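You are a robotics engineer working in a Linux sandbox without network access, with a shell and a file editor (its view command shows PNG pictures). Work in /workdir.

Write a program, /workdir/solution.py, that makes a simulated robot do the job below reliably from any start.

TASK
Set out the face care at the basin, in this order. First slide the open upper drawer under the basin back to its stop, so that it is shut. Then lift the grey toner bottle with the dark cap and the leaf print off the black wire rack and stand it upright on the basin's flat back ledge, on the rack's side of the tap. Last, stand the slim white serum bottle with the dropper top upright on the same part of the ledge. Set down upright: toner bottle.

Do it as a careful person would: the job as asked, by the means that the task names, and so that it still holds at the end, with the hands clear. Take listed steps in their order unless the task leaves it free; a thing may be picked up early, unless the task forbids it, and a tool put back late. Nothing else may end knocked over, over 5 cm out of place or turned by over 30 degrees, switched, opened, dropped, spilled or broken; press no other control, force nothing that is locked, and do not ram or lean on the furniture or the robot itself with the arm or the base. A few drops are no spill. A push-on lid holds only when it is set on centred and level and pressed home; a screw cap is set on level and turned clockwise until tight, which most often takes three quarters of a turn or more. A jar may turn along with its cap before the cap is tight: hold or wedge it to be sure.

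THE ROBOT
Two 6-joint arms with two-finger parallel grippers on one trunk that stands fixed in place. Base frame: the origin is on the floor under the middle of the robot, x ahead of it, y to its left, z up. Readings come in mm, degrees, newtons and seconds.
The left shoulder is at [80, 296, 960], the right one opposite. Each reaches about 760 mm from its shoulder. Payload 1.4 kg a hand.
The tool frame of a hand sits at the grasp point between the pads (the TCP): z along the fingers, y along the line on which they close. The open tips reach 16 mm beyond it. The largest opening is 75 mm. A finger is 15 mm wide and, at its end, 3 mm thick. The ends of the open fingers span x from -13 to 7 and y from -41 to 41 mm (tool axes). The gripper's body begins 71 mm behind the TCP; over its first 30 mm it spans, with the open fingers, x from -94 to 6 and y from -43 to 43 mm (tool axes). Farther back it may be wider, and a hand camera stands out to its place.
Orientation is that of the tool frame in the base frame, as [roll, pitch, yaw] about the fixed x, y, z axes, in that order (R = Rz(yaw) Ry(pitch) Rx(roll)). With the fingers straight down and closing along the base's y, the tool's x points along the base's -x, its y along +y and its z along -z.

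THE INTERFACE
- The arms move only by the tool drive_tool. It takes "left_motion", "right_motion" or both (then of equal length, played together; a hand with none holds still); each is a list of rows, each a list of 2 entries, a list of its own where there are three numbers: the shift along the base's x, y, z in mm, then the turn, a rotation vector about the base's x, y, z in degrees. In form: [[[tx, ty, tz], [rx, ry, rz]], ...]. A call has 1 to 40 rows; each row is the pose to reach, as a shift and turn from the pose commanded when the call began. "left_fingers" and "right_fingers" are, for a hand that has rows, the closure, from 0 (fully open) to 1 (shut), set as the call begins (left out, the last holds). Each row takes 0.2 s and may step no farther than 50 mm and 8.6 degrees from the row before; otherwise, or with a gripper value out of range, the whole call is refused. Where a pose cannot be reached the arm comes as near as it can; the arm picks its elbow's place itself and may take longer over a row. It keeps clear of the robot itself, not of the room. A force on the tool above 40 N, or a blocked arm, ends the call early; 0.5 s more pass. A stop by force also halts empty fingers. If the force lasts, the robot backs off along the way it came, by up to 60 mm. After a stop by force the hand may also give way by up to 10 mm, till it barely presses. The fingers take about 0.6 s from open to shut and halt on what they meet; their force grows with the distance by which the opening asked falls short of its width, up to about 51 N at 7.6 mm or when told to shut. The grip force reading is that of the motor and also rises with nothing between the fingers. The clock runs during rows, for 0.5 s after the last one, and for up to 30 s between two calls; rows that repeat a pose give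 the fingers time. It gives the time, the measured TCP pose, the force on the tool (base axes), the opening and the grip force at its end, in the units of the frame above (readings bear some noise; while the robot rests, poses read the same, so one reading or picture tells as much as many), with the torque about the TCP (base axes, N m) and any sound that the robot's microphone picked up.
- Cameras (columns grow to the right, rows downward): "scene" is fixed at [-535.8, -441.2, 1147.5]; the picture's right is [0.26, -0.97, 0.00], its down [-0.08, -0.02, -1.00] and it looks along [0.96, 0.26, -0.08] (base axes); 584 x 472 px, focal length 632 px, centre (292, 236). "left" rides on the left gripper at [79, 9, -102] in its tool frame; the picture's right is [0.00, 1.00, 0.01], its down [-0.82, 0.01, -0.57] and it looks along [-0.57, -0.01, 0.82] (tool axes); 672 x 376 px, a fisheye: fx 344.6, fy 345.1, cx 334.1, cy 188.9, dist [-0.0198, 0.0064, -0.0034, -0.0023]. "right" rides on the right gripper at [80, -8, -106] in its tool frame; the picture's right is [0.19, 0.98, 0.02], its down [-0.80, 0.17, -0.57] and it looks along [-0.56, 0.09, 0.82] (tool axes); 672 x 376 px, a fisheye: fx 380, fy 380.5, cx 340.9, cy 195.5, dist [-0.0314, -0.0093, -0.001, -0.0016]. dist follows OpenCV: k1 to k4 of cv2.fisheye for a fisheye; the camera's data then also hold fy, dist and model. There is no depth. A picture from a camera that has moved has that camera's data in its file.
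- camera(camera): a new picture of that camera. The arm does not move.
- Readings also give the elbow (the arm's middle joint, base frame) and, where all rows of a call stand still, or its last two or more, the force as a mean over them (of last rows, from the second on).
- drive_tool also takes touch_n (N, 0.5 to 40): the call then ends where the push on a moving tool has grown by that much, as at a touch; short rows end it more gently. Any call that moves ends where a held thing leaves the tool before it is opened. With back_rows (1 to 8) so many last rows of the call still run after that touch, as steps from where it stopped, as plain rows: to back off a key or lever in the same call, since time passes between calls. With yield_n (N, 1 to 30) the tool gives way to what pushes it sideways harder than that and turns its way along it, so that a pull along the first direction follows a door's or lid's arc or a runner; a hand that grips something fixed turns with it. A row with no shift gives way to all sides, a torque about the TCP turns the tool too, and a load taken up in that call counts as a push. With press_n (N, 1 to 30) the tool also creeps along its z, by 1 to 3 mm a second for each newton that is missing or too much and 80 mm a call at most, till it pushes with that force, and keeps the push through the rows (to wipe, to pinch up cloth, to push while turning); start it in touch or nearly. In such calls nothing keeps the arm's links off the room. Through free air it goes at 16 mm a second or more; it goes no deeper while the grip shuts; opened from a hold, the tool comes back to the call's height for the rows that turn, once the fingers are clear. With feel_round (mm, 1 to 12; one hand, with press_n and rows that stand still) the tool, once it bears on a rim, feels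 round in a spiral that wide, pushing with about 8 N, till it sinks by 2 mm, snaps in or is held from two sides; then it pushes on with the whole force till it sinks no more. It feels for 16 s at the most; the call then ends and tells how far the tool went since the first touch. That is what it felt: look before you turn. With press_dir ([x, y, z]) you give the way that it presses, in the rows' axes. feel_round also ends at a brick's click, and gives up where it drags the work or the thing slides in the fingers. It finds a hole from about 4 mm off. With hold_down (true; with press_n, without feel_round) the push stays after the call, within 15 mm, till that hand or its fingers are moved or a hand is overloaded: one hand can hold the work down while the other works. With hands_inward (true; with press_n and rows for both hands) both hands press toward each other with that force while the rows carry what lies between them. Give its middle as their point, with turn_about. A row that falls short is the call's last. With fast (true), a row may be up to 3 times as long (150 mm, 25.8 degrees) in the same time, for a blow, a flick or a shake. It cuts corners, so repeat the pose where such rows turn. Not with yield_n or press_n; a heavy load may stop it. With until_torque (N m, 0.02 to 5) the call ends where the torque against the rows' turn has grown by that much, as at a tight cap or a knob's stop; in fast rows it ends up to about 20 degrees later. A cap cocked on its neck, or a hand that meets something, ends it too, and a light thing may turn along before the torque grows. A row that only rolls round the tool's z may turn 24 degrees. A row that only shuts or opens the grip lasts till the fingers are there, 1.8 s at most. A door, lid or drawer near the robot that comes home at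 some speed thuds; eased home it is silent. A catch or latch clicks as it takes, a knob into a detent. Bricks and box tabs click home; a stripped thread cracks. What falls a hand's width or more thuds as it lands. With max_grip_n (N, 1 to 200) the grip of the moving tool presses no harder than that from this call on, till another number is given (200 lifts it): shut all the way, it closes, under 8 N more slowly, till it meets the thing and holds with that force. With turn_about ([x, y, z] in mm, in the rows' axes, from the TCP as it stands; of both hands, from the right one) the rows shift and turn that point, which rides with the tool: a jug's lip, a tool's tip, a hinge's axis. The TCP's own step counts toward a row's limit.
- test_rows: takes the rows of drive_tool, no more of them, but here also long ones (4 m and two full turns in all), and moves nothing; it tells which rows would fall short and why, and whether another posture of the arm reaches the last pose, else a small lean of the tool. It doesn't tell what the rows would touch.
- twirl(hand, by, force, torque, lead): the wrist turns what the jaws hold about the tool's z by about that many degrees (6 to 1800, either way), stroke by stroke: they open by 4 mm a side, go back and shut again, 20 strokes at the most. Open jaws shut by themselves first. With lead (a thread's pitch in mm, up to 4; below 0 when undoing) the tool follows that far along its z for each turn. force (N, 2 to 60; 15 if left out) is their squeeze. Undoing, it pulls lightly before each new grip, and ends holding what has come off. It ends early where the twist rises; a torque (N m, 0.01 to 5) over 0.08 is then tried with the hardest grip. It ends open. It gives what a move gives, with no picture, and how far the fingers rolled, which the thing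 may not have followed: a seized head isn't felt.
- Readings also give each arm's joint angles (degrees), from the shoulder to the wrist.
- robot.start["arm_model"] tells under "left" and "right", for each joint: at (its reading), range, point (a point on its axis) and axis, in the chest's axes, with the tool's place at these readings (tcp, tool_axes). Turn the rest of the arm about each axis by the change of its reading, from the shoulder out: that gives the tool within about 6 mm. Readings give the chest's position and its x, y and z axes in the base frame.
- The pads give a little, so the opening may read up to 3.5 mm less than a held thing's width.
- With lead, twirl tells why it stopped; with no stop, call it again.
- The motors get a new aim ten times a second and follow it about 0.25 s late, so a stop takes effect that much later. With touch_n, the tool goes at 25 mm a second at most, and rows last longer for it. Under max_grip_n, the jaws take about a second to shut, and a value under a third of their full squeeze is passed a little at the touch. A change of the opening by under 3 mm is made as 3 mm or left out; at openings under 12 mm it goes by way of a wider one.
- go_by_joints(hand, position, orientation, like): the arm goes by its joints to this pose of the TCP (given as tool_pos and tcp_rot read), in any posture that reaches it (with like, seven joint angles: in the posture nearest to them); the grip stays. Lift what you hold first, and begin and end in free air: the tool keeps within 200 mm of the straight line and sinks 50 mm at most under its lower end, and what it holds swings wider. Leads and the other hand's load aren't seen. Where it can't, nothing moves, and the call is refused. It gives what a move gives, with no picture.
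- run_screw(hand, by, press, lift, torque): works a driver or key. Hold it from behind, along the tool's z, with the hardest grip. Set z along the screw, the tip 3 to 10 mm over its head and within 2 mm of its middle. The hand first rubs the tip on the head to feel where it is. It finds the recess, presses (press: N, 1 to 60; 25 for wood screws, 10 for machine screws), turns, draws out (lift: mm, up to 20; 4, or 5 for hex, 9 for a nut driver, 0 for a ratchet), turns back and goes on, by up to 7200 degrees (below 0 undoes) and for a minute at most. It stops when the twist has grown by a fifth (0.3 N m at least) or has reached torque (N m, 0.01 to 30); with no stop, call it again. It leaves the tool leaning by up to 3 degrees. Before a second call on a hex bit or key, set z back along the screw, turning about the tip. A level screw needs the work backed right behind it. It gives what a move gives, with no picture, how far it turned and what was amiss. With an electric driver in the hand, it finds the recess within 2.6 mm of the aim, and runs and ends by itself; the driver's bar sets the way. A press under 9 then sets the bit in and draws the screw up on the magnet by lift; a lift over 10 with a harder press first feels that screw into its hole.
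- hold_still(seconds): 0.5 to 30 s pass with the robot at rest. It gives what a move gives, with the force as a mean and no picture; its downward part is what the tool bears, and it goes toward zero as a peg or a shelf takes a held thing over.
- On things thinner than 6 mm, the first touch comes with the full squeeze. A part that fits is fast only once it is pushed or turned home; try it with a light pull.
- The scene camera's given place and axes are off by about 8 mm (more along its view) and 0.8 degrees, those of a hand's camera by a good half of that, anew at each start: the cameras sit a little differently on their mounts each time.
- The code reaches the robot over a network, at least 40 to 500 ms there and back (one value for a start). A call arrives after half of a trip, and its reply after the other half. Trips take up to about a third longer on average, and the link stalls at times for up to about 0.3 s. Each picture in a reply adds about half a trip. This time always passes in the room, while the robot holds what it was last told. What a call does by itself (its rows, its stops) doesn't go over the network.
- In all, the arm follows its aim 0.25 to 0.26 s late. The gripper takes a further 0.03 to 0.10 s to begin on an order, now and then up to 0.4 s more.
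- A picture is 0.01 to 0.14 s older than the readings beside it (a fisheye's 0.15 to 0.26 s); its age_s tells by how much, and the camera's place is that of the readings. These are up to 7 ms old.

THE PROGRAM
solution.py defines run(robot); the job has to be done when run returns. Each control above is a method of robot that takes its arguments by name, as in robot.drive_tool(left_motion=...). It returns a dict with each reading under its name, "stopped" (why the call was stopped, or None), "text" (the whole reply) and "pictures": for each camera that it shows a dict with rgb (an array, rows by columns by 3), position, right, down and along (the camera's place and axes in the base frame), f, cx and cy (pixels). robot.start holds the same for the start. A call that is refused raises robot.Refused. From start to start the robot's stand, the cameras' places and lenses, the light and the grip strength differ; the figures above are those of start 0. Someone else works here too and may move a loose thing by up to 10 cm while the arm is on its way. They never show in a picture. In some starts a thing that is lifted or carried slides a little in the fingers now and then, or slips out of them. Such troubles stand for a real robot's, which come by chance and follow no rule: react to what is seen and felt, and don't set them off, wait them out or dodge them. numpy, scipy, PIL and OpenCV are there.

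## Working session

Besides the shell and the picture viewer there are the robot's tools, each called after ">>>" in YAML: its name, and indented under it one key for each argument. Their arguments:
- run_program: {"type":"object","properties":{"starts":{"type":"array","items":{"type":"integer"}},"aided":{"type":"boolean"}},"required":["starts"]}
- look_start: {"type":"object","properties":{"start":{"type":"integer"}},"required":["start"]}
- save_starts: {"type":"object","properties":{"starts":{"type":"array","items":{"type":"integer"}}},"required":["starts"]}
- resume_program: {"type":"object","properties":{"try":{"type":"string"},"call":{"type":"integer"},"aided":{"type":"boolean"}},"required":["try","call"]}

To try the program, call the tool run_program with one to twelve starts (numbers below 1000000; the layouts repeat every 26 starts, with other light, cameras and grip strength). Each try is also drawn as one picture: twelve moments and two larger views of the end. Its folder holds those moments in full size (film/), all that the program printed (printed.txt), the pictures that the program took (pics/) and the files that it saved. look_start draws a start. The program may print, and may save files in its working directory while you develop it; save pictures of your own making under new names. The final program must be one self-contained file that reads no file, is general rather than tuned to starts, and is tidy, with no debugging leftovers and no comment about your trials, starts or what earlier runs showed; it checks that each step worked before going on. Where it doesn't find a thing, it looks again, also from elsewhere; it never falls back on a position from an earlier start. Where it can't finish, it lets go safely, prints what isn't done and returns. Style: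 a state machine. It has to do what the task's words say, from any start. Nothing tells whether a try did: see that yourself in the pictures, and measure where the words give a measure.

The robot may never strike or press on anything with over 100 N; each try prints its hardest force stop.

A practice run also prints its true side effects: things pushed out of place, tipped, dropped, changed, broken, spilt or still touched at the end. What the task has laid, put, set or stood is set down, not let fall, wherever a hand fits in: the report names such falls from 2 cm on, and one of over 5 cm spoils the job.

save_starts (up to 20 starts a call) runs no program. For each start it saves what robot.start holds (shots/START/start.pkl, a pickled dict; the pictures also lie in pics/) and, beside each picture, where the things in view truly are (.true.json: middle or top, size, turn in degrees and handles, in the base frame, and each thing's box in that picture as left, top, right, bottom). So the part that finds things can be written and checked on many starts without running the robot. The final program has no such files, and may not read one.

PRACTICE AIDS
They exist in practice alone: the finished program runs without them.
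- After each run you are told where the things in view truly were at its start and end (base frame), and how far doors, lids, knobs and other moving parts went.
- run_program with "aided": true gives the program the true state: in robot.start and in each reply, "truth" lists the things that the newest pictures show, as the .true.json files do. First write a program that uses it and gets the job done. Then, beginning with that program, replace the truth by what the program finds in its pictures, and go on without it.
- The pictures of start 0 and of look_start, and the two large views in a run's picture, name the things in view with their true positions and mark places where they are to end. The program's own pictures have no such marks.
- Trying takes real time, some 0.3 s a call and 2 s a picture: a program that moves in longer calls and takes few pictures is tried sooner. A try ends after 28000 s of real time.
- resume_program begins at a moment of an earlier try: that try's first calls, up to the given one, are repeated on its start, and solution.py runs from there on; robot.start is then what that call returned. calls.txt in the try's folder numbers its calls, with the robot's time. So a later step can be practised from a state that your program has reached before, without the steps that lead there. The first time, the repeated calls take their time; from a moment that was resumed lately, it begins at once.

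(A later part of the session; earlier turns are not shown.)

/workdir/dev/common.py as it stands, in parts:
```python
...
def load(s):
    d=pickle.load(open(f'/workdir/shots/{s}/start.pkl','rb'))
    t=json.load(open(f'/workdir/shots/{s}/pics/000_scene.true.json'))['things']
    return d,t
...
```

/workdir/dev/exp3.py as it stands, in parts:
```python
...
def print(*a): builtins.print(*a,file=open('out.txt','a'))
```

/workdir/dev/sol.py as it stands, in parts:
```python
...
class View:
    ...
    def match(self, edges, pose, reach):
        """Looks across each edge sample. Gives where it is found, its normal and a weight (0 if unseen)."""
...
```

```bash
cd /workdir && ls runs | tail -20; for r in runs/011_start9 runs/011_start15; do echo == $r; cat $r/out.txt | cut -c1-200 | head -90; cat $r/printed.txt; done; cat dev/tplan.py; cat dev/tplan2.py
```

```text
005_start24
005_start4
006_start12
006_start16
006_start2
006_start23
006_start7
007_start2
008_start0
008_start1
008_start12
008_start18
008_start2
008_start7
009_start0
010_start0
011_start15
011_start26
011_start3
011_start9
== runs/011_start9
find_room
 v01 n 114 jump 
 v02 n 97 jump 
 v03 n 676 jump 
 opening 79.00
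 4 t13 r 20 [109.8 -282.2 197.1 102.3 40.9 27.5] F [-1 1 -1] g 75.00 dr 80.0 
 v04 n 109 jump [-0. -0. -0.]
 v05 n 333 jump [-11.7 11.1 -0.7]
measure_drawer
 push right 1.43 [63.6 -373.2 -99.9 105. 20. -90. ]
 push left 1.36 [-180. -373. -132.4 90. 10. -90. ]
 6 t19 r 16 [-49.8 -539.1 37.3 135.5 47.6 16. ] F [9 1 1] g 75.00 dr 80.0 
 v06 n 320 jump [-0. -0.5 2. ]
 opening 80.00
push_drawer
 push right 1.43 [63.6 -373.2 -99.9 105. 20. -90. ]
 8 t22 r 4 [-51.7 -538.1 34.4 135.4 47.9 15.7] F [-2 0 1] g 0.00 dr 80.0 
 9 t26 r 16 [65.9 -477.4 -101.1 104.8 20. -90.5] F [5 3 4] g 0.00 dr 80.0 
 10 t27 r 4 [65.7 -463.2 -102.9 104.7 19.9 -90.7] F [-8 -5 -6] g 0.00 dr 80.0 
 11 t29 r 4 [63.7 -456.4 -102.4 105.5 20. -90.6] F [-4 -5 -3] g 0.00 dr 79.5 
 12 t30 r 4 [63.7 -444.6 -101.9 105.5 20.7 -90. ] F [-5 -6 -5] g 0.00 dr 68.1 
 13 t32 r 4 [62.9 -432.5 -102.1 105.2 20.7 -89.8] F [-6 -7 -5] g 0.00 dr 56.2 
 14 t33 r 4 [63.1 -419.4 -102.1 105.5 20.3 -89.1] F [-4 -5 -4] g 0.00 dr 42.9 
 15 t34 r 3 [63.3 -408.3 -101.4 105.2 20.1 -89.8] F [3 0 -1] g 0.00 dr 32.2 
 16 t36 r 3 [63.5 -400.6 -100.5 105.1 20.4 -90.2] F [4 -2 0] g 0.00 dr 24.7 
 17 t36 r 2 [64.9 -387.7 -98.9 104.5 19.6 -90.2] F [-5 -3 -3] g 0.00 dr 9.3 
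 18 t38 r 2 [64.4 -376.9 -94.3 103.7 19. -90.3] F [-4 -2 -3] g 0.00 dr 0.1 heard: thud
 19 t39 r 3 [64.4 -376. -94.9 105.1 19.1 -90.5] F [-3 -3 -4] g 0.00 dr -0.0 
 20 t41 r 8 [62.4 -435.9 -98. 105.1 20.3 -89.9] F [4 2 3] g 0.00 dr -0.0 
measure_drawer
 21 t47 r 24 [45.7 -486.4 73.8 112.3 57.7 23.4] F [-5 -1 -1] g 74.80 dr -0.0 
 v07 n 316 jump [-1.2 -0.8 1.3]
 opening 0.00
find_bottles
 23 t54 r 28 [133.1 -232.4 271.3 151.3 22.4 9.1] F [-6 2 2] g 74.80 
 v08 n 225 jump [-0.8 0.5 -2.2]
 25 t61 r 24 [-3.5 -245.5 224.8 108.8 12.6 -0.2] F [9 -1 -2] g 74.80 
 v09 n 174 jump [0.2 1.1 -1. ]
 locate micellar water 0.66 (([130.3, 27.4, 21.7, 159.3]), 164)
 locate shampoo 0.72 (([55.1, 2.4, 14.6, 68.3]), 164)
 locate serum 0.68 (([162.7, -6.2, 13.1, 118.8]), 164)
 locate toner 0.70 (([84.7, 40.6, 20.1, 122.3]), 164)
choose_grasp
 grasp [19.6 66.4 40.2 27. 95. -9. 9. ]
 grasp [14.5 111.4 21.3 19.9 104. -12. 9. ]
 grasp [12.5 50.4 40.2 43. 110. 0. 9. ]
approach
 27 t66 r 4 [-4.7 -246.6 224.6 108.9 12.6 -0.2] F [7 -1 -1] g 47.80 
 28 t70 r 18 [92.2 -47.5 213.8 95.3 -8.8 -0.4] F [7 -4 1] g 47.80 
 v10 n 249 jump [-0.5 -3.4 -0.4] se[163.4 -4.8 13.1 118. ] to[85.1 40.4 20.1 122.5]
 like micellar water 0.80 0.49
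 like shampoo 0.45 0.91
 like serum 0.65 0.87
 like toner 0.39 1.00
 30 t74 r 9 [90.2 -8.5 223.9 94.7 -9.1 0.2] F [7 -7 0] g 47.80 shatilt 12 
 31 t75 r 1 [89.8 -8.2 224.2 94.7 -9.2 0.3] F [6 -5 0] g 47.80 shatilt 13 
 32 t76 r 1 [90. -7.3 224.2 94.8 -9.3 0.5] F [0 -2 2] g 47.80 shatilt 15 
 33 t77 r 1 [89.8 -7.2 223. 94.9 -9.3 0.3] F [3 -3 3] g 47.80 shatilt 15 
 v11 n 150 jump [1.3 0.7 -0.7] se[163.7 -4.2 13.2 118.4] to[85. 41. 20.2 122.8]
 like toner 0.50 1.00
 35 t80 r 5 [85.1 11.7 221.1 95.5 -9. -0.1] F [7 -7 0] g 47.80 shatilt 68 
 36 t81 r 1 [85.1 11.7 221.4 95.5 -9. -0.1] F [4 -4 0] g 47.80 shatilt 68 
 37 t82 r 1 [85.8 12.3 221.3 95.5 -9. -0.2] F [3 -4 0] g 47.80 shatilt 68 
 38 t82 r 1 [86.1 13.1 221.4 94.9 -9. -0. ] F [6 -6 -1] g 47.80 shatilt 68 
 v12 n 106 jump [0.7 0.6 -0.1] se[163.5 -4.6 13.2 118. ] to[85.1 40.9 20.2 122.8]
 like toner 0.43 0.89
 40 t86 r 5 [86.1 33. 224.2 94.7 -8.6 -0.2] F [13 -11 -1] g 47.80 shatilt 68 
 41 t86 r 1 [86.2 33. 223.5 94.7 -8.8 -0.1] F [-5 4 -1] g 47.80 shatilt 68 
 42 t88 r 1 [86.3 32.7 223. 94.9 -8.9 -0.1] F [-14 11 1] g 47.80 shatilt 68 
 43 t88 r 1 [86. 33. 222.9 94.9 -8.5 -0.2] F [-2 0 -2] g 47.80 shatilt 68 
 v13 n 46 jump [-2.3 -0.9 0.6] se[163.5 -4.5 13.2 118.1] to[85.1 40.8 20.2 122.7]
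 like toner 0.20 0.79
recover
 45 t91 r 1 [86.4 33.4 223.4 94.8 -8.4 0. ] F [5 -4 -1] g 47.80 shatilt 68 
 46 t94 r 11 [93.9 -44.1 209.2 94.8 -8. -0.4] F [-10 7 -2] g 47.80 shatilt 68 
find_bottles
 47 t99 r 22 [199.8 -139.2 248.8 114.1 17.3 9.8] F [-4 3 1] g 74.80 shatilt 68 
 v14 n 233 jump [0.2 1.1 -0.7] se[162.8 -5. 13.1 117.7] to[85.5 41.3 20.2 123. ]
 49 t106 r 26 [100. -225.5 288.3 94.7 23.9 25.6] F [9 -1 -6] g 74.80 shatilt 68 
 v15 n 378 jump [-0.3 0.4 -0.3] se[162.7 -4.9 13.1 117.8] to[86.4 40.8 20.1 122.6]
 locate micellar water 0.76 (([137.3, 40.8, 21.7, 160.2]), 164)
 locate shampoo 0.48 (([161.9, -4.9, 14.6, 66.9]), 164)
 locate serum 0.60 (([163.1, 0.4, 13.1, 119.4]), 164)
 locate toner 0.88 (([86.4, 42.3, 20.1, 122.2]), 164)
choose_grasp
 grasp [6.8 50.3 40.2 43. 98. -3. 9. ]
 grasp [2.4 111.3 21.3 19.9 107. -6. 9. ]
 grasp [2.2 50.3 40.2 43. 110. 0. 9. ]
approach
 51 t112 r 4 [100.3 -225.3 290. 94.2 23.6 25.7] F [3 -1 -2] g 29.30 shatilt 68 
approach: the toner is no longer where it was
~^^^^^^
  File "solution.py", line 1317, in set_down
    world.study(self.watch_load(), arm)
                ~~~~~~~~~~~~~~~^^
  File "solution.py", line 1183, in watch_load
    self.load.track(view)
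    ~~~~~~~~~~~~~~~^^^^^^
  File "solution.py", line 1388, in g
    r = f(*a, **k); after(r, *a, **k); return r
                    ~~~~~^^^^^^^^^^^^
  File "solution.py", line 1402, in <lambda>
    _wrap(Load, 'track', lambda r, l, v: (_draw(v, inv(l.grip()) @ l.arm.mount(), l.marks), log(f'   v{_N[0]:02d} track', r, l.slip, len(l.marks))))
                                          ~~~~~^^^^^^^^^^^^^^^^^^^^^^^^^^^^^^^^^^^^^^^^^^^
TypeError: _draw() missing 1 required positional argument: 'tag'

== runs/011_start15
find_room
 v01 n 113 jump 
 v02 n 103 jump 
 v03 n 673 jump 
 opening 79.00
 4 t13 r 19 [29.8 -271.2 192.3 115.5 43.5 4. ] F [2 1 -4] g 75.00 dr 80.0 
 v04 n 112 jump [-0. -0. -0.]
 v05 n 462 jump [-12.5 -0.2 4.7]
measure_drawer
 push right 24.46 [-213.5 -370.7 -152.5 120. 30. -45. ]
 push left 25.94 [-220. -370.7 -150.4 90. 40. -90. ]
 6 t21 r 26 [-156.1 -490. 40.8 125.4 66.7 16.3] F [9 4 -1] g 75.00 dr 80.0 
 v06 n 118 jump [3.2 -6.7 4.1]
 opening 81.00
push_drawer
 push right 23.83 [-213.5 -370.7 -152.5 120. 30. -45. ]
 8 t24 r 4 [-151.5 -490.6 34.9 123. 67.5 14.3] F [4 2 0] g 0.00 dr 80.0 
 10 t41 r 72 [-218.8 -460.3 -70.6 117.2 20.4 -50. ] F [6 2 13] g 0.00 dr 80.0 
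 11 t46 r 21 [-220. -457.5 -72.6 118.1 18.6 -47.4] F [13 2 20] g 0.00 dr 75.7 
 12 t51 r 21 [-221. -422.7 -76.1 115.7 17.8 -47.7] F [9 -3 29] g 0.00 dr 39.4 
 13 t53 r 20 [-214.2 -403.7 -69.7 112.9 13.1 -49.2] F [-3 -3 0] g 0.00 dr 24.9 stopped in row 9 (right hand): the arm was blocked (hand on something outside); the commanded pose is now the measured on
recover
 14 t54 r 1 [-215.3 -404.4 -70.6 113.1 13.4 -48.9] F [-1 -2 1] g 0.00 dr 24.9 
 15 t56 r 7 [-205.9 -455.3 -61.8 115.3 15.6 -45.8] F [5 5 2] g 0.00 dr 24.9 
measure_drawer
 push right 23.83 [-213.5 -370.7 -152.5 120. 30. -45. ]
 push left 68.45 [-150.4 -373.2 -157.4 45. 10. -90. ]
 17 t64 r 62 [-107.5 -383.1 180. 105.4 14.3 -135.5] F [-6 -6 1] g 75.00 dr 24.9 
 v07 n 262 jump [0.4 2.9 0.1]
 opening None
recover
 19 t66 r 1 [-101.5 -367.2 195.5 123.1 10.2 -146. ] F [-4 -2 -2] g 75.00 dr 24.9 
measure_drawer
 push right 23.87 [-213.5 -370.7 -152.5 120. 30. -45. ]
 push left 27.61 [-220. -370.7 -150.4 90. 40. -90. ]
 21 t69 r 42 [-101.1 -373.5 204.1 104.3 22.3 -148. ] F [1 1 0] g 75.00 dr 24.9 
 v08 n 240 jump [-1.4 1.1 0.4]
 opening None
recover
 23 t72 r 1 [-87.6 -354.8 206.2 126.2 17.7 -152.9] F [-3 -3 0] g 75.00 dr 24.9 
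measure_drawer
 push right 23.92 [-213.5 -370.7 -152.5 120. 30. -45. ]
 push left 27.44 [-220. -370.7 -150.4 90. 40. -90. ]
 24 t74 r 32 [-87.9 -355. 207.5 126.5 17.5 -152.6] F [-2 -3 0] g 75.00 dr 24.9 
 v09 n 204 jump [-2.8 -2.7 -0.7]
 opening None
recover
 26 t77 r 1 [-85.9 -329.7 199.7 99. 41.3 -153.9] F [6 1 -3] g 75.00 dr 24.9 
measure_drawer
 push right 23.70 [-213.5 -370.7 -152.5 120. 30. -45. ]
 push left 26.41 [-220. -370.7 -150.4 90. 40. -90. ]
 27 t78 r 24 [-85.8 -327.7 200. 98.9 41.3 -153.5] F [-1 -1 1] g 75.00 dr 24.9 
 v10 n 160 jump [-0.4 0.4 0.2]
 opening None
recover
 29 t81 r 1 [-64.6 -291.7 196.6 138.8 25.8 -136.9] F [-5 -3 2] g 75.00 dr 24.9 
measure_drawer
 push right 23.69 [-213.5 -370.7 -152.5 120. 30. -45. ]
 push left 26.39 [-220. -370.7 -150.4 90. 40. -90. ]
 31 t86 r 40 [-69.3 -333.5 187.3 103.8 47.4 -169.5] F [0 1 1] g 75.00 dr 24.9 
 v11 n 74 jump [-0.9 0.2 0.6]
 opening -3.00
find_bottles
 34 t93 r 44 [12.4 -235.2 243.2 129.1 39.2 -109.1] F [-5 -2 3] g 75.00 
 v12 n 219 jump [-2. 0.2 0.5]
 36 t96 r 18 [-37. -279.4 224.8 136. 24.6 -136.8] F [-2 -1 1] g 75.00 
 v13 n 155 jump [0.3 1.3 0.4]
 locate micellar water 0.34 False
 locate shampoo 0.44 False
 locate serum 0.25 False
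 locate toner 0.41 False
 38 t99 r 28 [-35.6 -279.2 224.4 135.4 24.6 -137.3] F [-1 2 2] g 75.00 
 v14 n 155 jump [0.1 -0.5 -0.2]
 41 t104 r 32 [23.4 -269.3 210.6 128.5 24.6 -135.5] F [-3 0 1] g 75.00 
 v15 n 249 jump [0.5 -0.7 -0.2]
 locate micellar water 0.21 False
 locate shampoo 0.39 False
 locate serum 0.27 False
 locate toner 0.24 False
recover
 43 t106 r 1 [11.7 -266.7 206.5 124.7 20.2 -143.1] F [1 1 2] g 75.00 
find_bottles
 44 t108 r 26 [11.7 -265.7 203.5 123.7 20.3 -144.1] F [1 0 2] g 75.00 
 v16 n 296 jump [0.7 -0.9 -0.2]
 47 t111 r 40 [45.8 -248.9 209.6 121. 21.3 -142.1] F [-2 -1 -1] g 75.00 
 v17 n 324 jump [-0.8 -0.8 0. ]
 locate micellar water 0.36 False
 locate shampoo 0.31 False
 locate serum 0.34 False
 locate toner 0.42 False
push_drawer: the right arm was stopped: stopped in row 9 (right hand): the arm was blocked (hand on something outside); the commanded pose is now the measured one
measure_drawer: the drawer's handle is not in sight
measure_drawer: the drawer's handle is not in sight
measure_drawer: the drawer's handle is not in sight
measure_drawer: the drawer's handle is not in sight
find_bottles: the toner is not seen standing anywhere
find_bottles: the toner is not seen standing anywhere
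find_bottles: the furniture is not where it was expected
Not done: standing the toner on the ledge, standing the serum on the ledge
import common as c, time, sys
from sol import *
np.set_printoptions(precision=0,suppress=True,linewidth=200)
TN={'toner':'face toner bottle','serum':'face serum bottle','micellar water':'micellar water bottle','shampoo':'travel shampoo bottle'}
class R:
    def camera(s,camera): return s.start
def world(s):
    d,t=c.load(s); W=c.room_of(t); rb=R(); rb.start=d; w=World(rb)
    w.belief.assume('room',[*W[:3,3],angle(W[1,0],W[0,0])],[1]*4); w.opening=80
    for n,k in TN.items():
        b=c.get(t,k,900)
        v=np.r_[into(W,np.array(b['centre']))[0,:2],b['size'][0]/2,b['size'][2]] if b else {'shampoo':[61,-2,14.6,66],'micellar water':[127,26,21.7,167]}[n]
        w.belief.assume(n,v,[1]*4); w.floors[n]=164
    return w
def hpr(M):
    h=angle(M[1,2],M[0,2]); p=angle(-M[2,2],np.hypot(*M[:2,2])); r=inv(aim(M[:3,3],h,p))@M; return np.r_[M[:3,3],h,p,angle(r[1,0],r[0,0])].round().astype(int).tolist()
if __name__=='__main__':
  for s in (map(int,sys.argv[2:]) if sys.argv[2:] else range(26)):
    w=world(s); t0=time.time()
    if sys.argv[1]=='push':
        out=[]
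        for a in w.arms:
            p=plan_push(w,a)
            if p.shut is not None: out.append((a.name[0],round(float(p.cost),1),hpr(p.shut),[int(w.clearances(a,a.solve(shift(y=-o)@p.shut)[None],0,np.vstack([FURNITURE,drawer_solids(min(o,80))]))[:,:-FINGERS].min()) for o in(0,105)]))
        print(s,*out,round(time.time()-t0))
    else:
        w.opening=0; a=w.arms[0]
        for n,wish in (('toner',(-45,10,0)),('serum',(15,0,0))):
            g=plan_grasp(w,a,n,wish); cost,spot,h=plan_spot(w,a,n,g.pitch,wish); grip=inv(g.pose)@shift(*w.bottle(n)[0]); st=shift(z=LIFT)@g.pose
            P=plan_carry(w,a,n,st,grip,spot,h); Q=np.concatenate([between(x,y,4) for x,y in zip([st,*P],P)]); so=np.vstack([w.fixtures(),w.things(n)])
            print(s,n[0],'h,p,d',g.heading,g.pitch,round((inv(g.pose)@np.r_[w.bottle(n)[0][:2],g.pose[2,3],1])[2]),'cl %.1f'%w.clearances(a,a.solve(g.pose)[None],g.gap,so).min(),'jr',int(joint_room(a.solve(g.pose))),'spot',spot[:2],h,'cl',int(w.clearances(a,a.solve(shift(z=-HOVER)@P[-1:]),g.gap,so).min()),'carry jr',int(joint_room(a.solve(Q)).min()),'load %.1f'%gaps(carried(Q@grip,bottle_balls(w,n)),so).min(),'arm %.1f'%w.clearances(a,a.solve(Q),20,so).min(),(P@grip)[0,:3,3],round(time.time()-t0))
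            w.belief.mean[w.belief.slots[n][:2]]=spot[:2]; w.floors[n]=0
from tplan import *
class FL(Load):
    def remember(s,v): pass
    def foot(s): return s.origin
for s in map(int,sys.argv[1:]):
    w=world(s); w.opening=0; a=w.arms[0]; a.picture=lambda:None; out=[s]; t0=time.time()
    for n in ('toner','serum'):
        def show(g):
            P=hold(w.bottle(n)[0],g.level,g.heading,g.pitch,g.depth); J=a.solve(np.array([P@shift(z=-b) for b in range(0,81,5)]))
            return P,'%.1f l%d h%d p%d c%d,%d'%(g.cost,g.level,g.heading,g.pitch,w.clearances(a,J,g.width+8,w.things(n)).min(),w.clearances(a,J,g.width+8,w.fixtures()).min())
        f=w.bottle(n)[0]; g=plan_grasp(w,a,n,f); P,t=show(g); out+=['|',t]
        if g.cost>2:
            pl=plan_elbow_room(w,n); g1=plan_grasp(w,a,n,f,pl); b=plan_grasp(w,a,n,pl)
            if g1.cost/2+b.cost+1.5<g.cost:
                out[-1]='(%.1f) '%g.cost+show(g1)[1]; out.append((pl-f)[:2].astype(int)); w.belief.mean[w.belief.slots[n][:2]]=pl[:2]; g=b; P,t=show(g); out.append(t)
        a.hand=lambda:P; L=FL(a,n,g); del a.hand; w.readings=dict(w.readings,right_finger_gap=g.width)
        spot=plan_spot(w,L,['serum'] if n=='toner' else []); W=plan_carry(w,L,spot); Q=np.concatenate([between(x,y,4) for x,y in zip(W,W[1:])]); so=np.vstack([w.fixtures(),w.things(n)]); J=a.solve(L.tool_at(np.r_[Q,[spot]]))
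        out.append('> %d,%d h%d lift%d b%d a%d j%d'%(*spot[:2,3],heading_of(spot[:,0]),W[0,2,3]-164,gaps(carried(Q,bottle_balls(w,n)),so).min(),w.clearances(a,J,g.width,so).min(),joint_room(J).min()))
        w.belief.mean[w.belief.slots[n][:2]]=spot[:2,3]; w.floors[n]=0
    print(*out,flush=True)
```

View /workdir/start0/pics/000_scene.png

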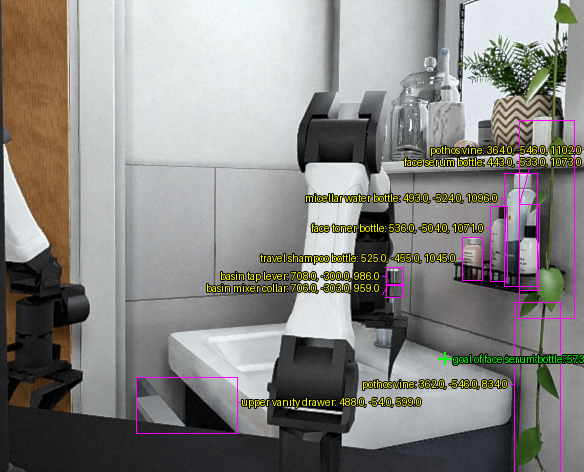

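```bash
cd /workdir/dev && cat > /tmp/x.py <<'E'
import pickle,sys
R=pickle.load(open('../runs/011_start15/rec.pkl','rb'))
for i in (9,10,11,17):
    n,k,r=R[i]; print(i,n,len(k.get('right_motion',[]))); print(r['text'][:900]); print(r.keys() if i==9 else '')
import glob,re,collections
C=collections.Counter()
for f in glob.glob('../runs/0*/rec.pkl'):
    try: R=pickle.load(open(f,'rb'))
    except Exception as e: continue
    for n,k,r in R:
        if n=='drive_tool':
            for l in r['text'].split('\n'):
                if not re.match(r'(time|left_|right_|chest)',l): C[(f.split('/')[2] if 'reach' in l else '',re.sub(r'[-\d.]+','#',l)[:160])]+=1
for k,v in C.most_common(30): print(v,k)
E
python3 /tmp/x.py
```

```text
9 drive_tool 40
time: 33.7
left_tool_pos: [388.3, 224.2, 884.9]
left_tcp_rot: [179.7, 0.3, -179.9]
left_force: [0.4, 0.7, -0.2]
left_moment: [-0.02, 0.0, 0.01]
left_finger_gap: 75.0
left_finger_force: 0.1
left_joint angles: [11.7, 26.3, 0.0, 93.8, 59.7, 90.4, 11.7]
left_elbow: [193.9, 271.8, 1197.1]
right_tool_pos: [332.0, -32.9, 1009.2]
right_tcp_rot: [-103.4, 28.1, -109.9]
right_force: [1.0, -5.4, -1.2]
right_moment: [0.0, -0.06, -0.01]
right_finger_gap: 0.0
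right_finger_force: 38.4
right_joint angles: [69.6, 15.5, 0.0, 108.3, 26.4, 166.3, -1.8]
right_elbow: [90.9, -215.1, 1214.0]
right joints allow a turn about the tool's z of: [120.0, -120.0]
chest position: [-0.0, 0.1, 960.0]
chest axes: [[1.0, 0.0, 0.0], [0.0, 1.0, 0.0], [0.0, 0.0, 1.0]]
dict_keys(['stopped', 'text', 'time', 'left_tool_pos', 'left_tcp_rot', 'left_force', 'left_moment', 'left_finger_gap', 'left_finger_force', 'left_joint angles', 'left_elbow', 'right_tool_pos', 'right_tcp_rot', 'right_force', 'right_moment', 'right_finger_gap', 'right_finger_force', 'right_joint angles', 'right_elbow', "right joints allow a turn about the tool's z of", 'chest position', 'chest axes', 'truth', 'pictures'])
10 drive_tool 32
time: 40.6
left_tool_pos: [388.3, 224.2, 884.9]
left_tcp_rot: [179.7, 0.3, -179.9]
left_force: [0.1, -0.5, 0.1]
left_moment: [0.01, 0.0, -0.01]
left_finger_gap: 75.0
left_finger_force: 0.0
left_joint angles: [11.7, 26.3, 0.0, 93.8, 59.7, 90.4, 11.7]
left_elbow: [193.9, 271.8, 1197.1]
right_tool_pos: [347.4, 152.3, 796.0]
right_tcp_rot: [-112.0, 32.3, -113.6]
right_force: [-2.4, -6.1, 12.9]
right_moment: [-0.12, -0.02, -0.03]
right_finger_gap: 0.0
right_finger_force: 38.6
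right_joint angles: [74.1, 78.3, 0.0, 41.3, 47.1, 161.0, 20.3]
right_elbow: [135.9, -32.1, 1013.3]
right hand out of reach, approached as far as the arm can: row 31 (row 31: the arm would meet the robot's body; short by 8.0 mm and 0.0 degrees)
right joints allow a turn about the tool's z of: [90.0, 0.0]
chest position: [-0.2, 0.0, 960.0]
chest axes: [[1.0, 0.0, 0.0002], [0.0, 1.0, 0.0001], [-0.0002, -0.0001, 1.0]]

11 drive_tool 22
time: 45.8
left_tool_pos: [388.3, 224.2, 884.9]
left_tcp_rot: [179.7, 0.3, -179.9]
left_force: [-0.5, 0.0, 0.0]
left_moment: [0.0, -0.02, 0.01]
left_finger_gap: 75.0
left_finger_force: 0.1
left_joint angles: [11.7, 26.3, 0.0, 93.8, 59.7, 90.4, 11.7]
left_elbow: [193.9, 271.8, 1197.1]
right_tool_pos: [352.4, 149.5, 793.2]
right_tcp_rot: [-110.7, 35.0, -113.1]
right_force: [-6.4, -11.4, 20.3]
right_moment: [-0.06, -0.2, -0.06]
right_finger_gap: 0.0
right_finger_force: 38.3
right_joint angles: [73.7, 75.6, 0.0, 48.7, 38.2, 162.3, 18.5]
right_elbow: [138.1, -35.0, 1026.0]
right joints allow a turn about the tool's z of: [80.0, -10.0]
chest position: [-0.3, -0.1, 960.0]
chest axes: [[1.0, 0.0, 0.0004], [0.0, 1.0, 0.0002], [-0.0004, -0.0002, 1.0]]

17 drive_tool 22
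time: 63.5
left_tool_pos: [388.3, 224.3, 884.9]
left_tcp_rot: [179.7, 0.3, -179.9]
left_force: [-0.4, -0.7, 0.1]
left_moment: [0.02, 0.03, -0.02]
left_finger_gap: 75.0
left_finger_force: 0.0
left_joint angles: [11.6, 26.3, 0.0, 93.8, 59.7, 90.4, 11.7]
left_elbow: [193.9, 271.8, 1197.1]
right_tool_pos: [343.9, 25.2, 1049.0]
right_tcp_rot: [-108.6, -49.2, -97.6]
right_force: [-1.0, 8.3, 0.8]
right_moment: [-0.01, -0.01, 0.03]
right_finger_gap: 75.0
right_finger_force: 0.0
right_joint angles: [71.8, 44.9, 0.0, 64.7, 87.0, 167.5, -33.8]
right_elbow: [125.0, -103.9, 1146.9]
right hand out of reach, approached as far as the arm can: row 1 (row 1: joint 4 at its end (1 is at the shoulder); short by 8.0 mm and 5.0 degrees)
right joints allow a turn about the tool's z of: [20.0, -80.0]
chest position: [-0.0, 0.1, 960.0]
chest axes: [[1.0, 0.0, 0.0], [0.0, 1.0, 0.0], [0.0, 0.0, 1.0]]
stops so far:

629 ('', "right joints allow a turn about the tool's z of: [#, #]")
36 ('', 'stops so far: #')
25 ('011_start15', 'right hand out of reach, approached as far as the arm can: row # (row #: joint # at its end (# is at the shoulder); short by # mm and # degrees)')
11 ('', 'heard: thud')
1 ('011_start15', "right hand out of reach, approached as far as the arm can: row # (row #: the arm would meet the robot's body; short by # mm and # degrees)")
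1 ('', 'stopped in row # (right hand): the arm was blocked (hand on something outside); the commanded pose is now the measured one')
1 ('', 'stopped in row # (right hand): the held thing left the tool; the commanded pose is now the measured one')
1 ('008_start12', 'right hand out of reach, approached as far as the arm can: row # (row #: joint # at its end (# is at the shoulder); short by # mm and # degrees)')
```

```bash
cd /workdir/dev && cat > /tmp/x.py <<'E'
import pickle,glob,numpy as np
np.set_printoptions(precision=1,suppress=True,linewidth=200)
for f in sorted(glob.glob('../runs/0*/jl.pkl')):
    J=pickle.load(open(f,'rb'))
    if not J or len(J[0])<7: continue
    sag=np.array([j[6] for j in J]); lack=np.array([j[2]-j[3] for j in J]); lead=np.array([j[4] for j in J])
    print(f.split('/')[2],len(J),'sag',np.abs(sag).max(0),'last',sag[-1],'lack',np.abs(lack).max(0),'lead',np.abs(lead).max(0))
E
python3 /tmp/x.py; sed -n '/push_drawer/,/measure_drawer/p' ../runs/011_start3/out.txt | cut -c1-150| head -30; sed -n '/^grip/,$p' ../runs/011_start3/out.txt | cut -c1-170
```

```text
008_start0 64 sag [1.1 0.6 0.9 2.1 3.2 0.7] last [ 0.1  0.1 -0.5  1.1  0.2  0.3] lack [1.  0.9 1.  1.9 2.5 1. ] lead [1.5 1.4 1.5 2.6 3.7 0.7]
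008_start1 63 sag [0.9 0.5 1.  1.6 1.2 1.1] last [-0.1 -0.1 -0.   0.1 -0.2 -0.1] lack [0.9 0.6 1.1 2.1 1.2 1.3] lead [1.2 1.2 1.8 2.1 1.7 1.5]
008_start12 69 sag [ 1.5 25.1 52.  33.   1.6  5.8] last [ 1.5  0.4 -1.9  3.7  1.   2.5] lack [ 1.1  8.1 15.7  8.6  0.8  2.7] lead [ 1.7 11.8 24.4 21.2  1.8  6.2]
008_start18 62 sag [1.  0.8 0.9 2.2 0.7 1.2] last [-0.1 -0.2 -0.1 -0.1 -0.2  0.1] lack [1.  0.6 1.3 2.1 0.6 1.3] lead [1.3 1.6 1.4 2.7 1.  1.6]
008_start2 57 sag [1.  0.8 1.6 2.2 1.7 0.9] last [-0.1  0.1 -0.5 -0.5 -0.   0.1] lack [1.  0.8 2.  2.1 0.9 1. ] lead [1.4 1.6 2.3 2.7 1.9 1.4]
008_start7 62 sag [1.3 2.8 6.9 5.7 2.2 2. ] last [-0.1  0.6 -0.6  0.5  0.1  0.2] lack [1.  2.5 6.3 5.2 1.8 1.8] lead [1.6 3.6 7.6 6.5 2.7 2.5]
011_start15 22 sag [134.1  35.7  49.7  33.5 106.8 176.7] last [-132.9  -35.7   -7.4  -33.5  -95.6  176.7] lack [ 78.4  58.4  85.7  52.7  73.6 189.5] lead [172.6  71.1  90.6  64.2 158.9 237.1]
011_start26 25 sag [1.3 0.4 0.6 2.5 3.2 0.8] last [ 0.   0.1 -0.3  0.1  0.1  0.1] lack [0.9 0.7 1.  1.7 2.4 0.8] lead [1.7 1.1 1.4 2.4 3.5 1.2]
011_start3 29 sag [1.  1.  1.1 1.8 2.  1.1] last [-0.  -0.2  0.3 -0.2  0.1 -0. ] lack [1.  1.  1.5 2.5 1.5 1.2] lead [1.3 1.6 1.  1.9 2.3 1.6]
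011_start9 45 sag [1.1 0.7 0.7 1.2 1.8 0.6] last [ 0.1  0.3 -0.1 -0.2 -0.4  0.2] lack [0.9 1.2 1.1 1.4 1.2 1. ] lead [1.3 1.4 1.2 2.1 1.9 0.9]
push_drawer
 push right 1.47 [63.6 -373.2 -99.9 105. 20. -90. ]
 8 t23 r 4 [-8.1 -499.1 -3.5 104.5 48.8 10.6] F [0 0 1] g 0.00 dr 80.0 
 9 t27 r 16 [65.1 -477.1 -102. 105.2 20. -90.1] F [8 8 4] g 0.00 dr 80.0 
 10 t29 r 4 [64.7 -462. -103.4 105.1 20.2 -90.4] F [-4 -4 -2] g 0.00 dr 80.0 
 11 t30 r 4 [64.5 -456.4 -103.4 105.5 20.3 -90.2] F [-4 -8 -5] g 0.00 dr 78.7 
 12 t32 r 4 [64.3 -442.7 -103.6 105.5 20.5 -89.5] F [-3 -7 -4] g 0.00 dr 64.8 
 13 t33 r 4 [63.4 -430. -102.7 104.9 20.5 -89.6] F [-2 -5 -4] g 0.00 dr 52.4 
 14 t34 r 4 [63.2 -417.5 -101. 104.8 20.5 -89.6] F [-7 -6 -6] g 0.00 dr 40.0 
 15 t36 r 3 [62.9 -406.2 -100.3 105. 20.2 -90. ] F [-5 -7 -5] g 0.00 dr 28.7 
 16 t37 r 3 [63.5 -398.7 -100.5 105.4 20. -89.6] F [-4 -4 -4] g 0.00 dr 21.3 
 17 t38 r 2 [65.6 -383.6 -94.5 103.7 18.9 -90.6] F [-5 -2 -4] g 0.00 dr 0.1 heard: thud
 18 t39 r 3 [64.8 -377.4 -92.4 104.3 18.6 -91.3] F [-2 -3 -2] g 0.00 dr 0.0 
 19 t40 r 3 [63.1 -377. -95.6 105.5 19.2 -90.5] F [-1 -5 0] g 0.00 dr -0.0 
 20 t43 r 8 [62.4 -437.7 -99.1 105.1 19.7 -90. ] F [4 3 1] g 0.00 dr -0.0 
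measure_drawer
grip
 43 t90 r 4 [85.2 39.1 269.4 82.8 -11.8 0.1] F [3 -3 -1] g 21.30 
edge_aside
 45 t92 r 8 [64.4 40. 282. 83.2 -12.2 0.2] F [10 -6 -3] g 21.30 foot [64.5 42.6 176.6] 
set_down
```

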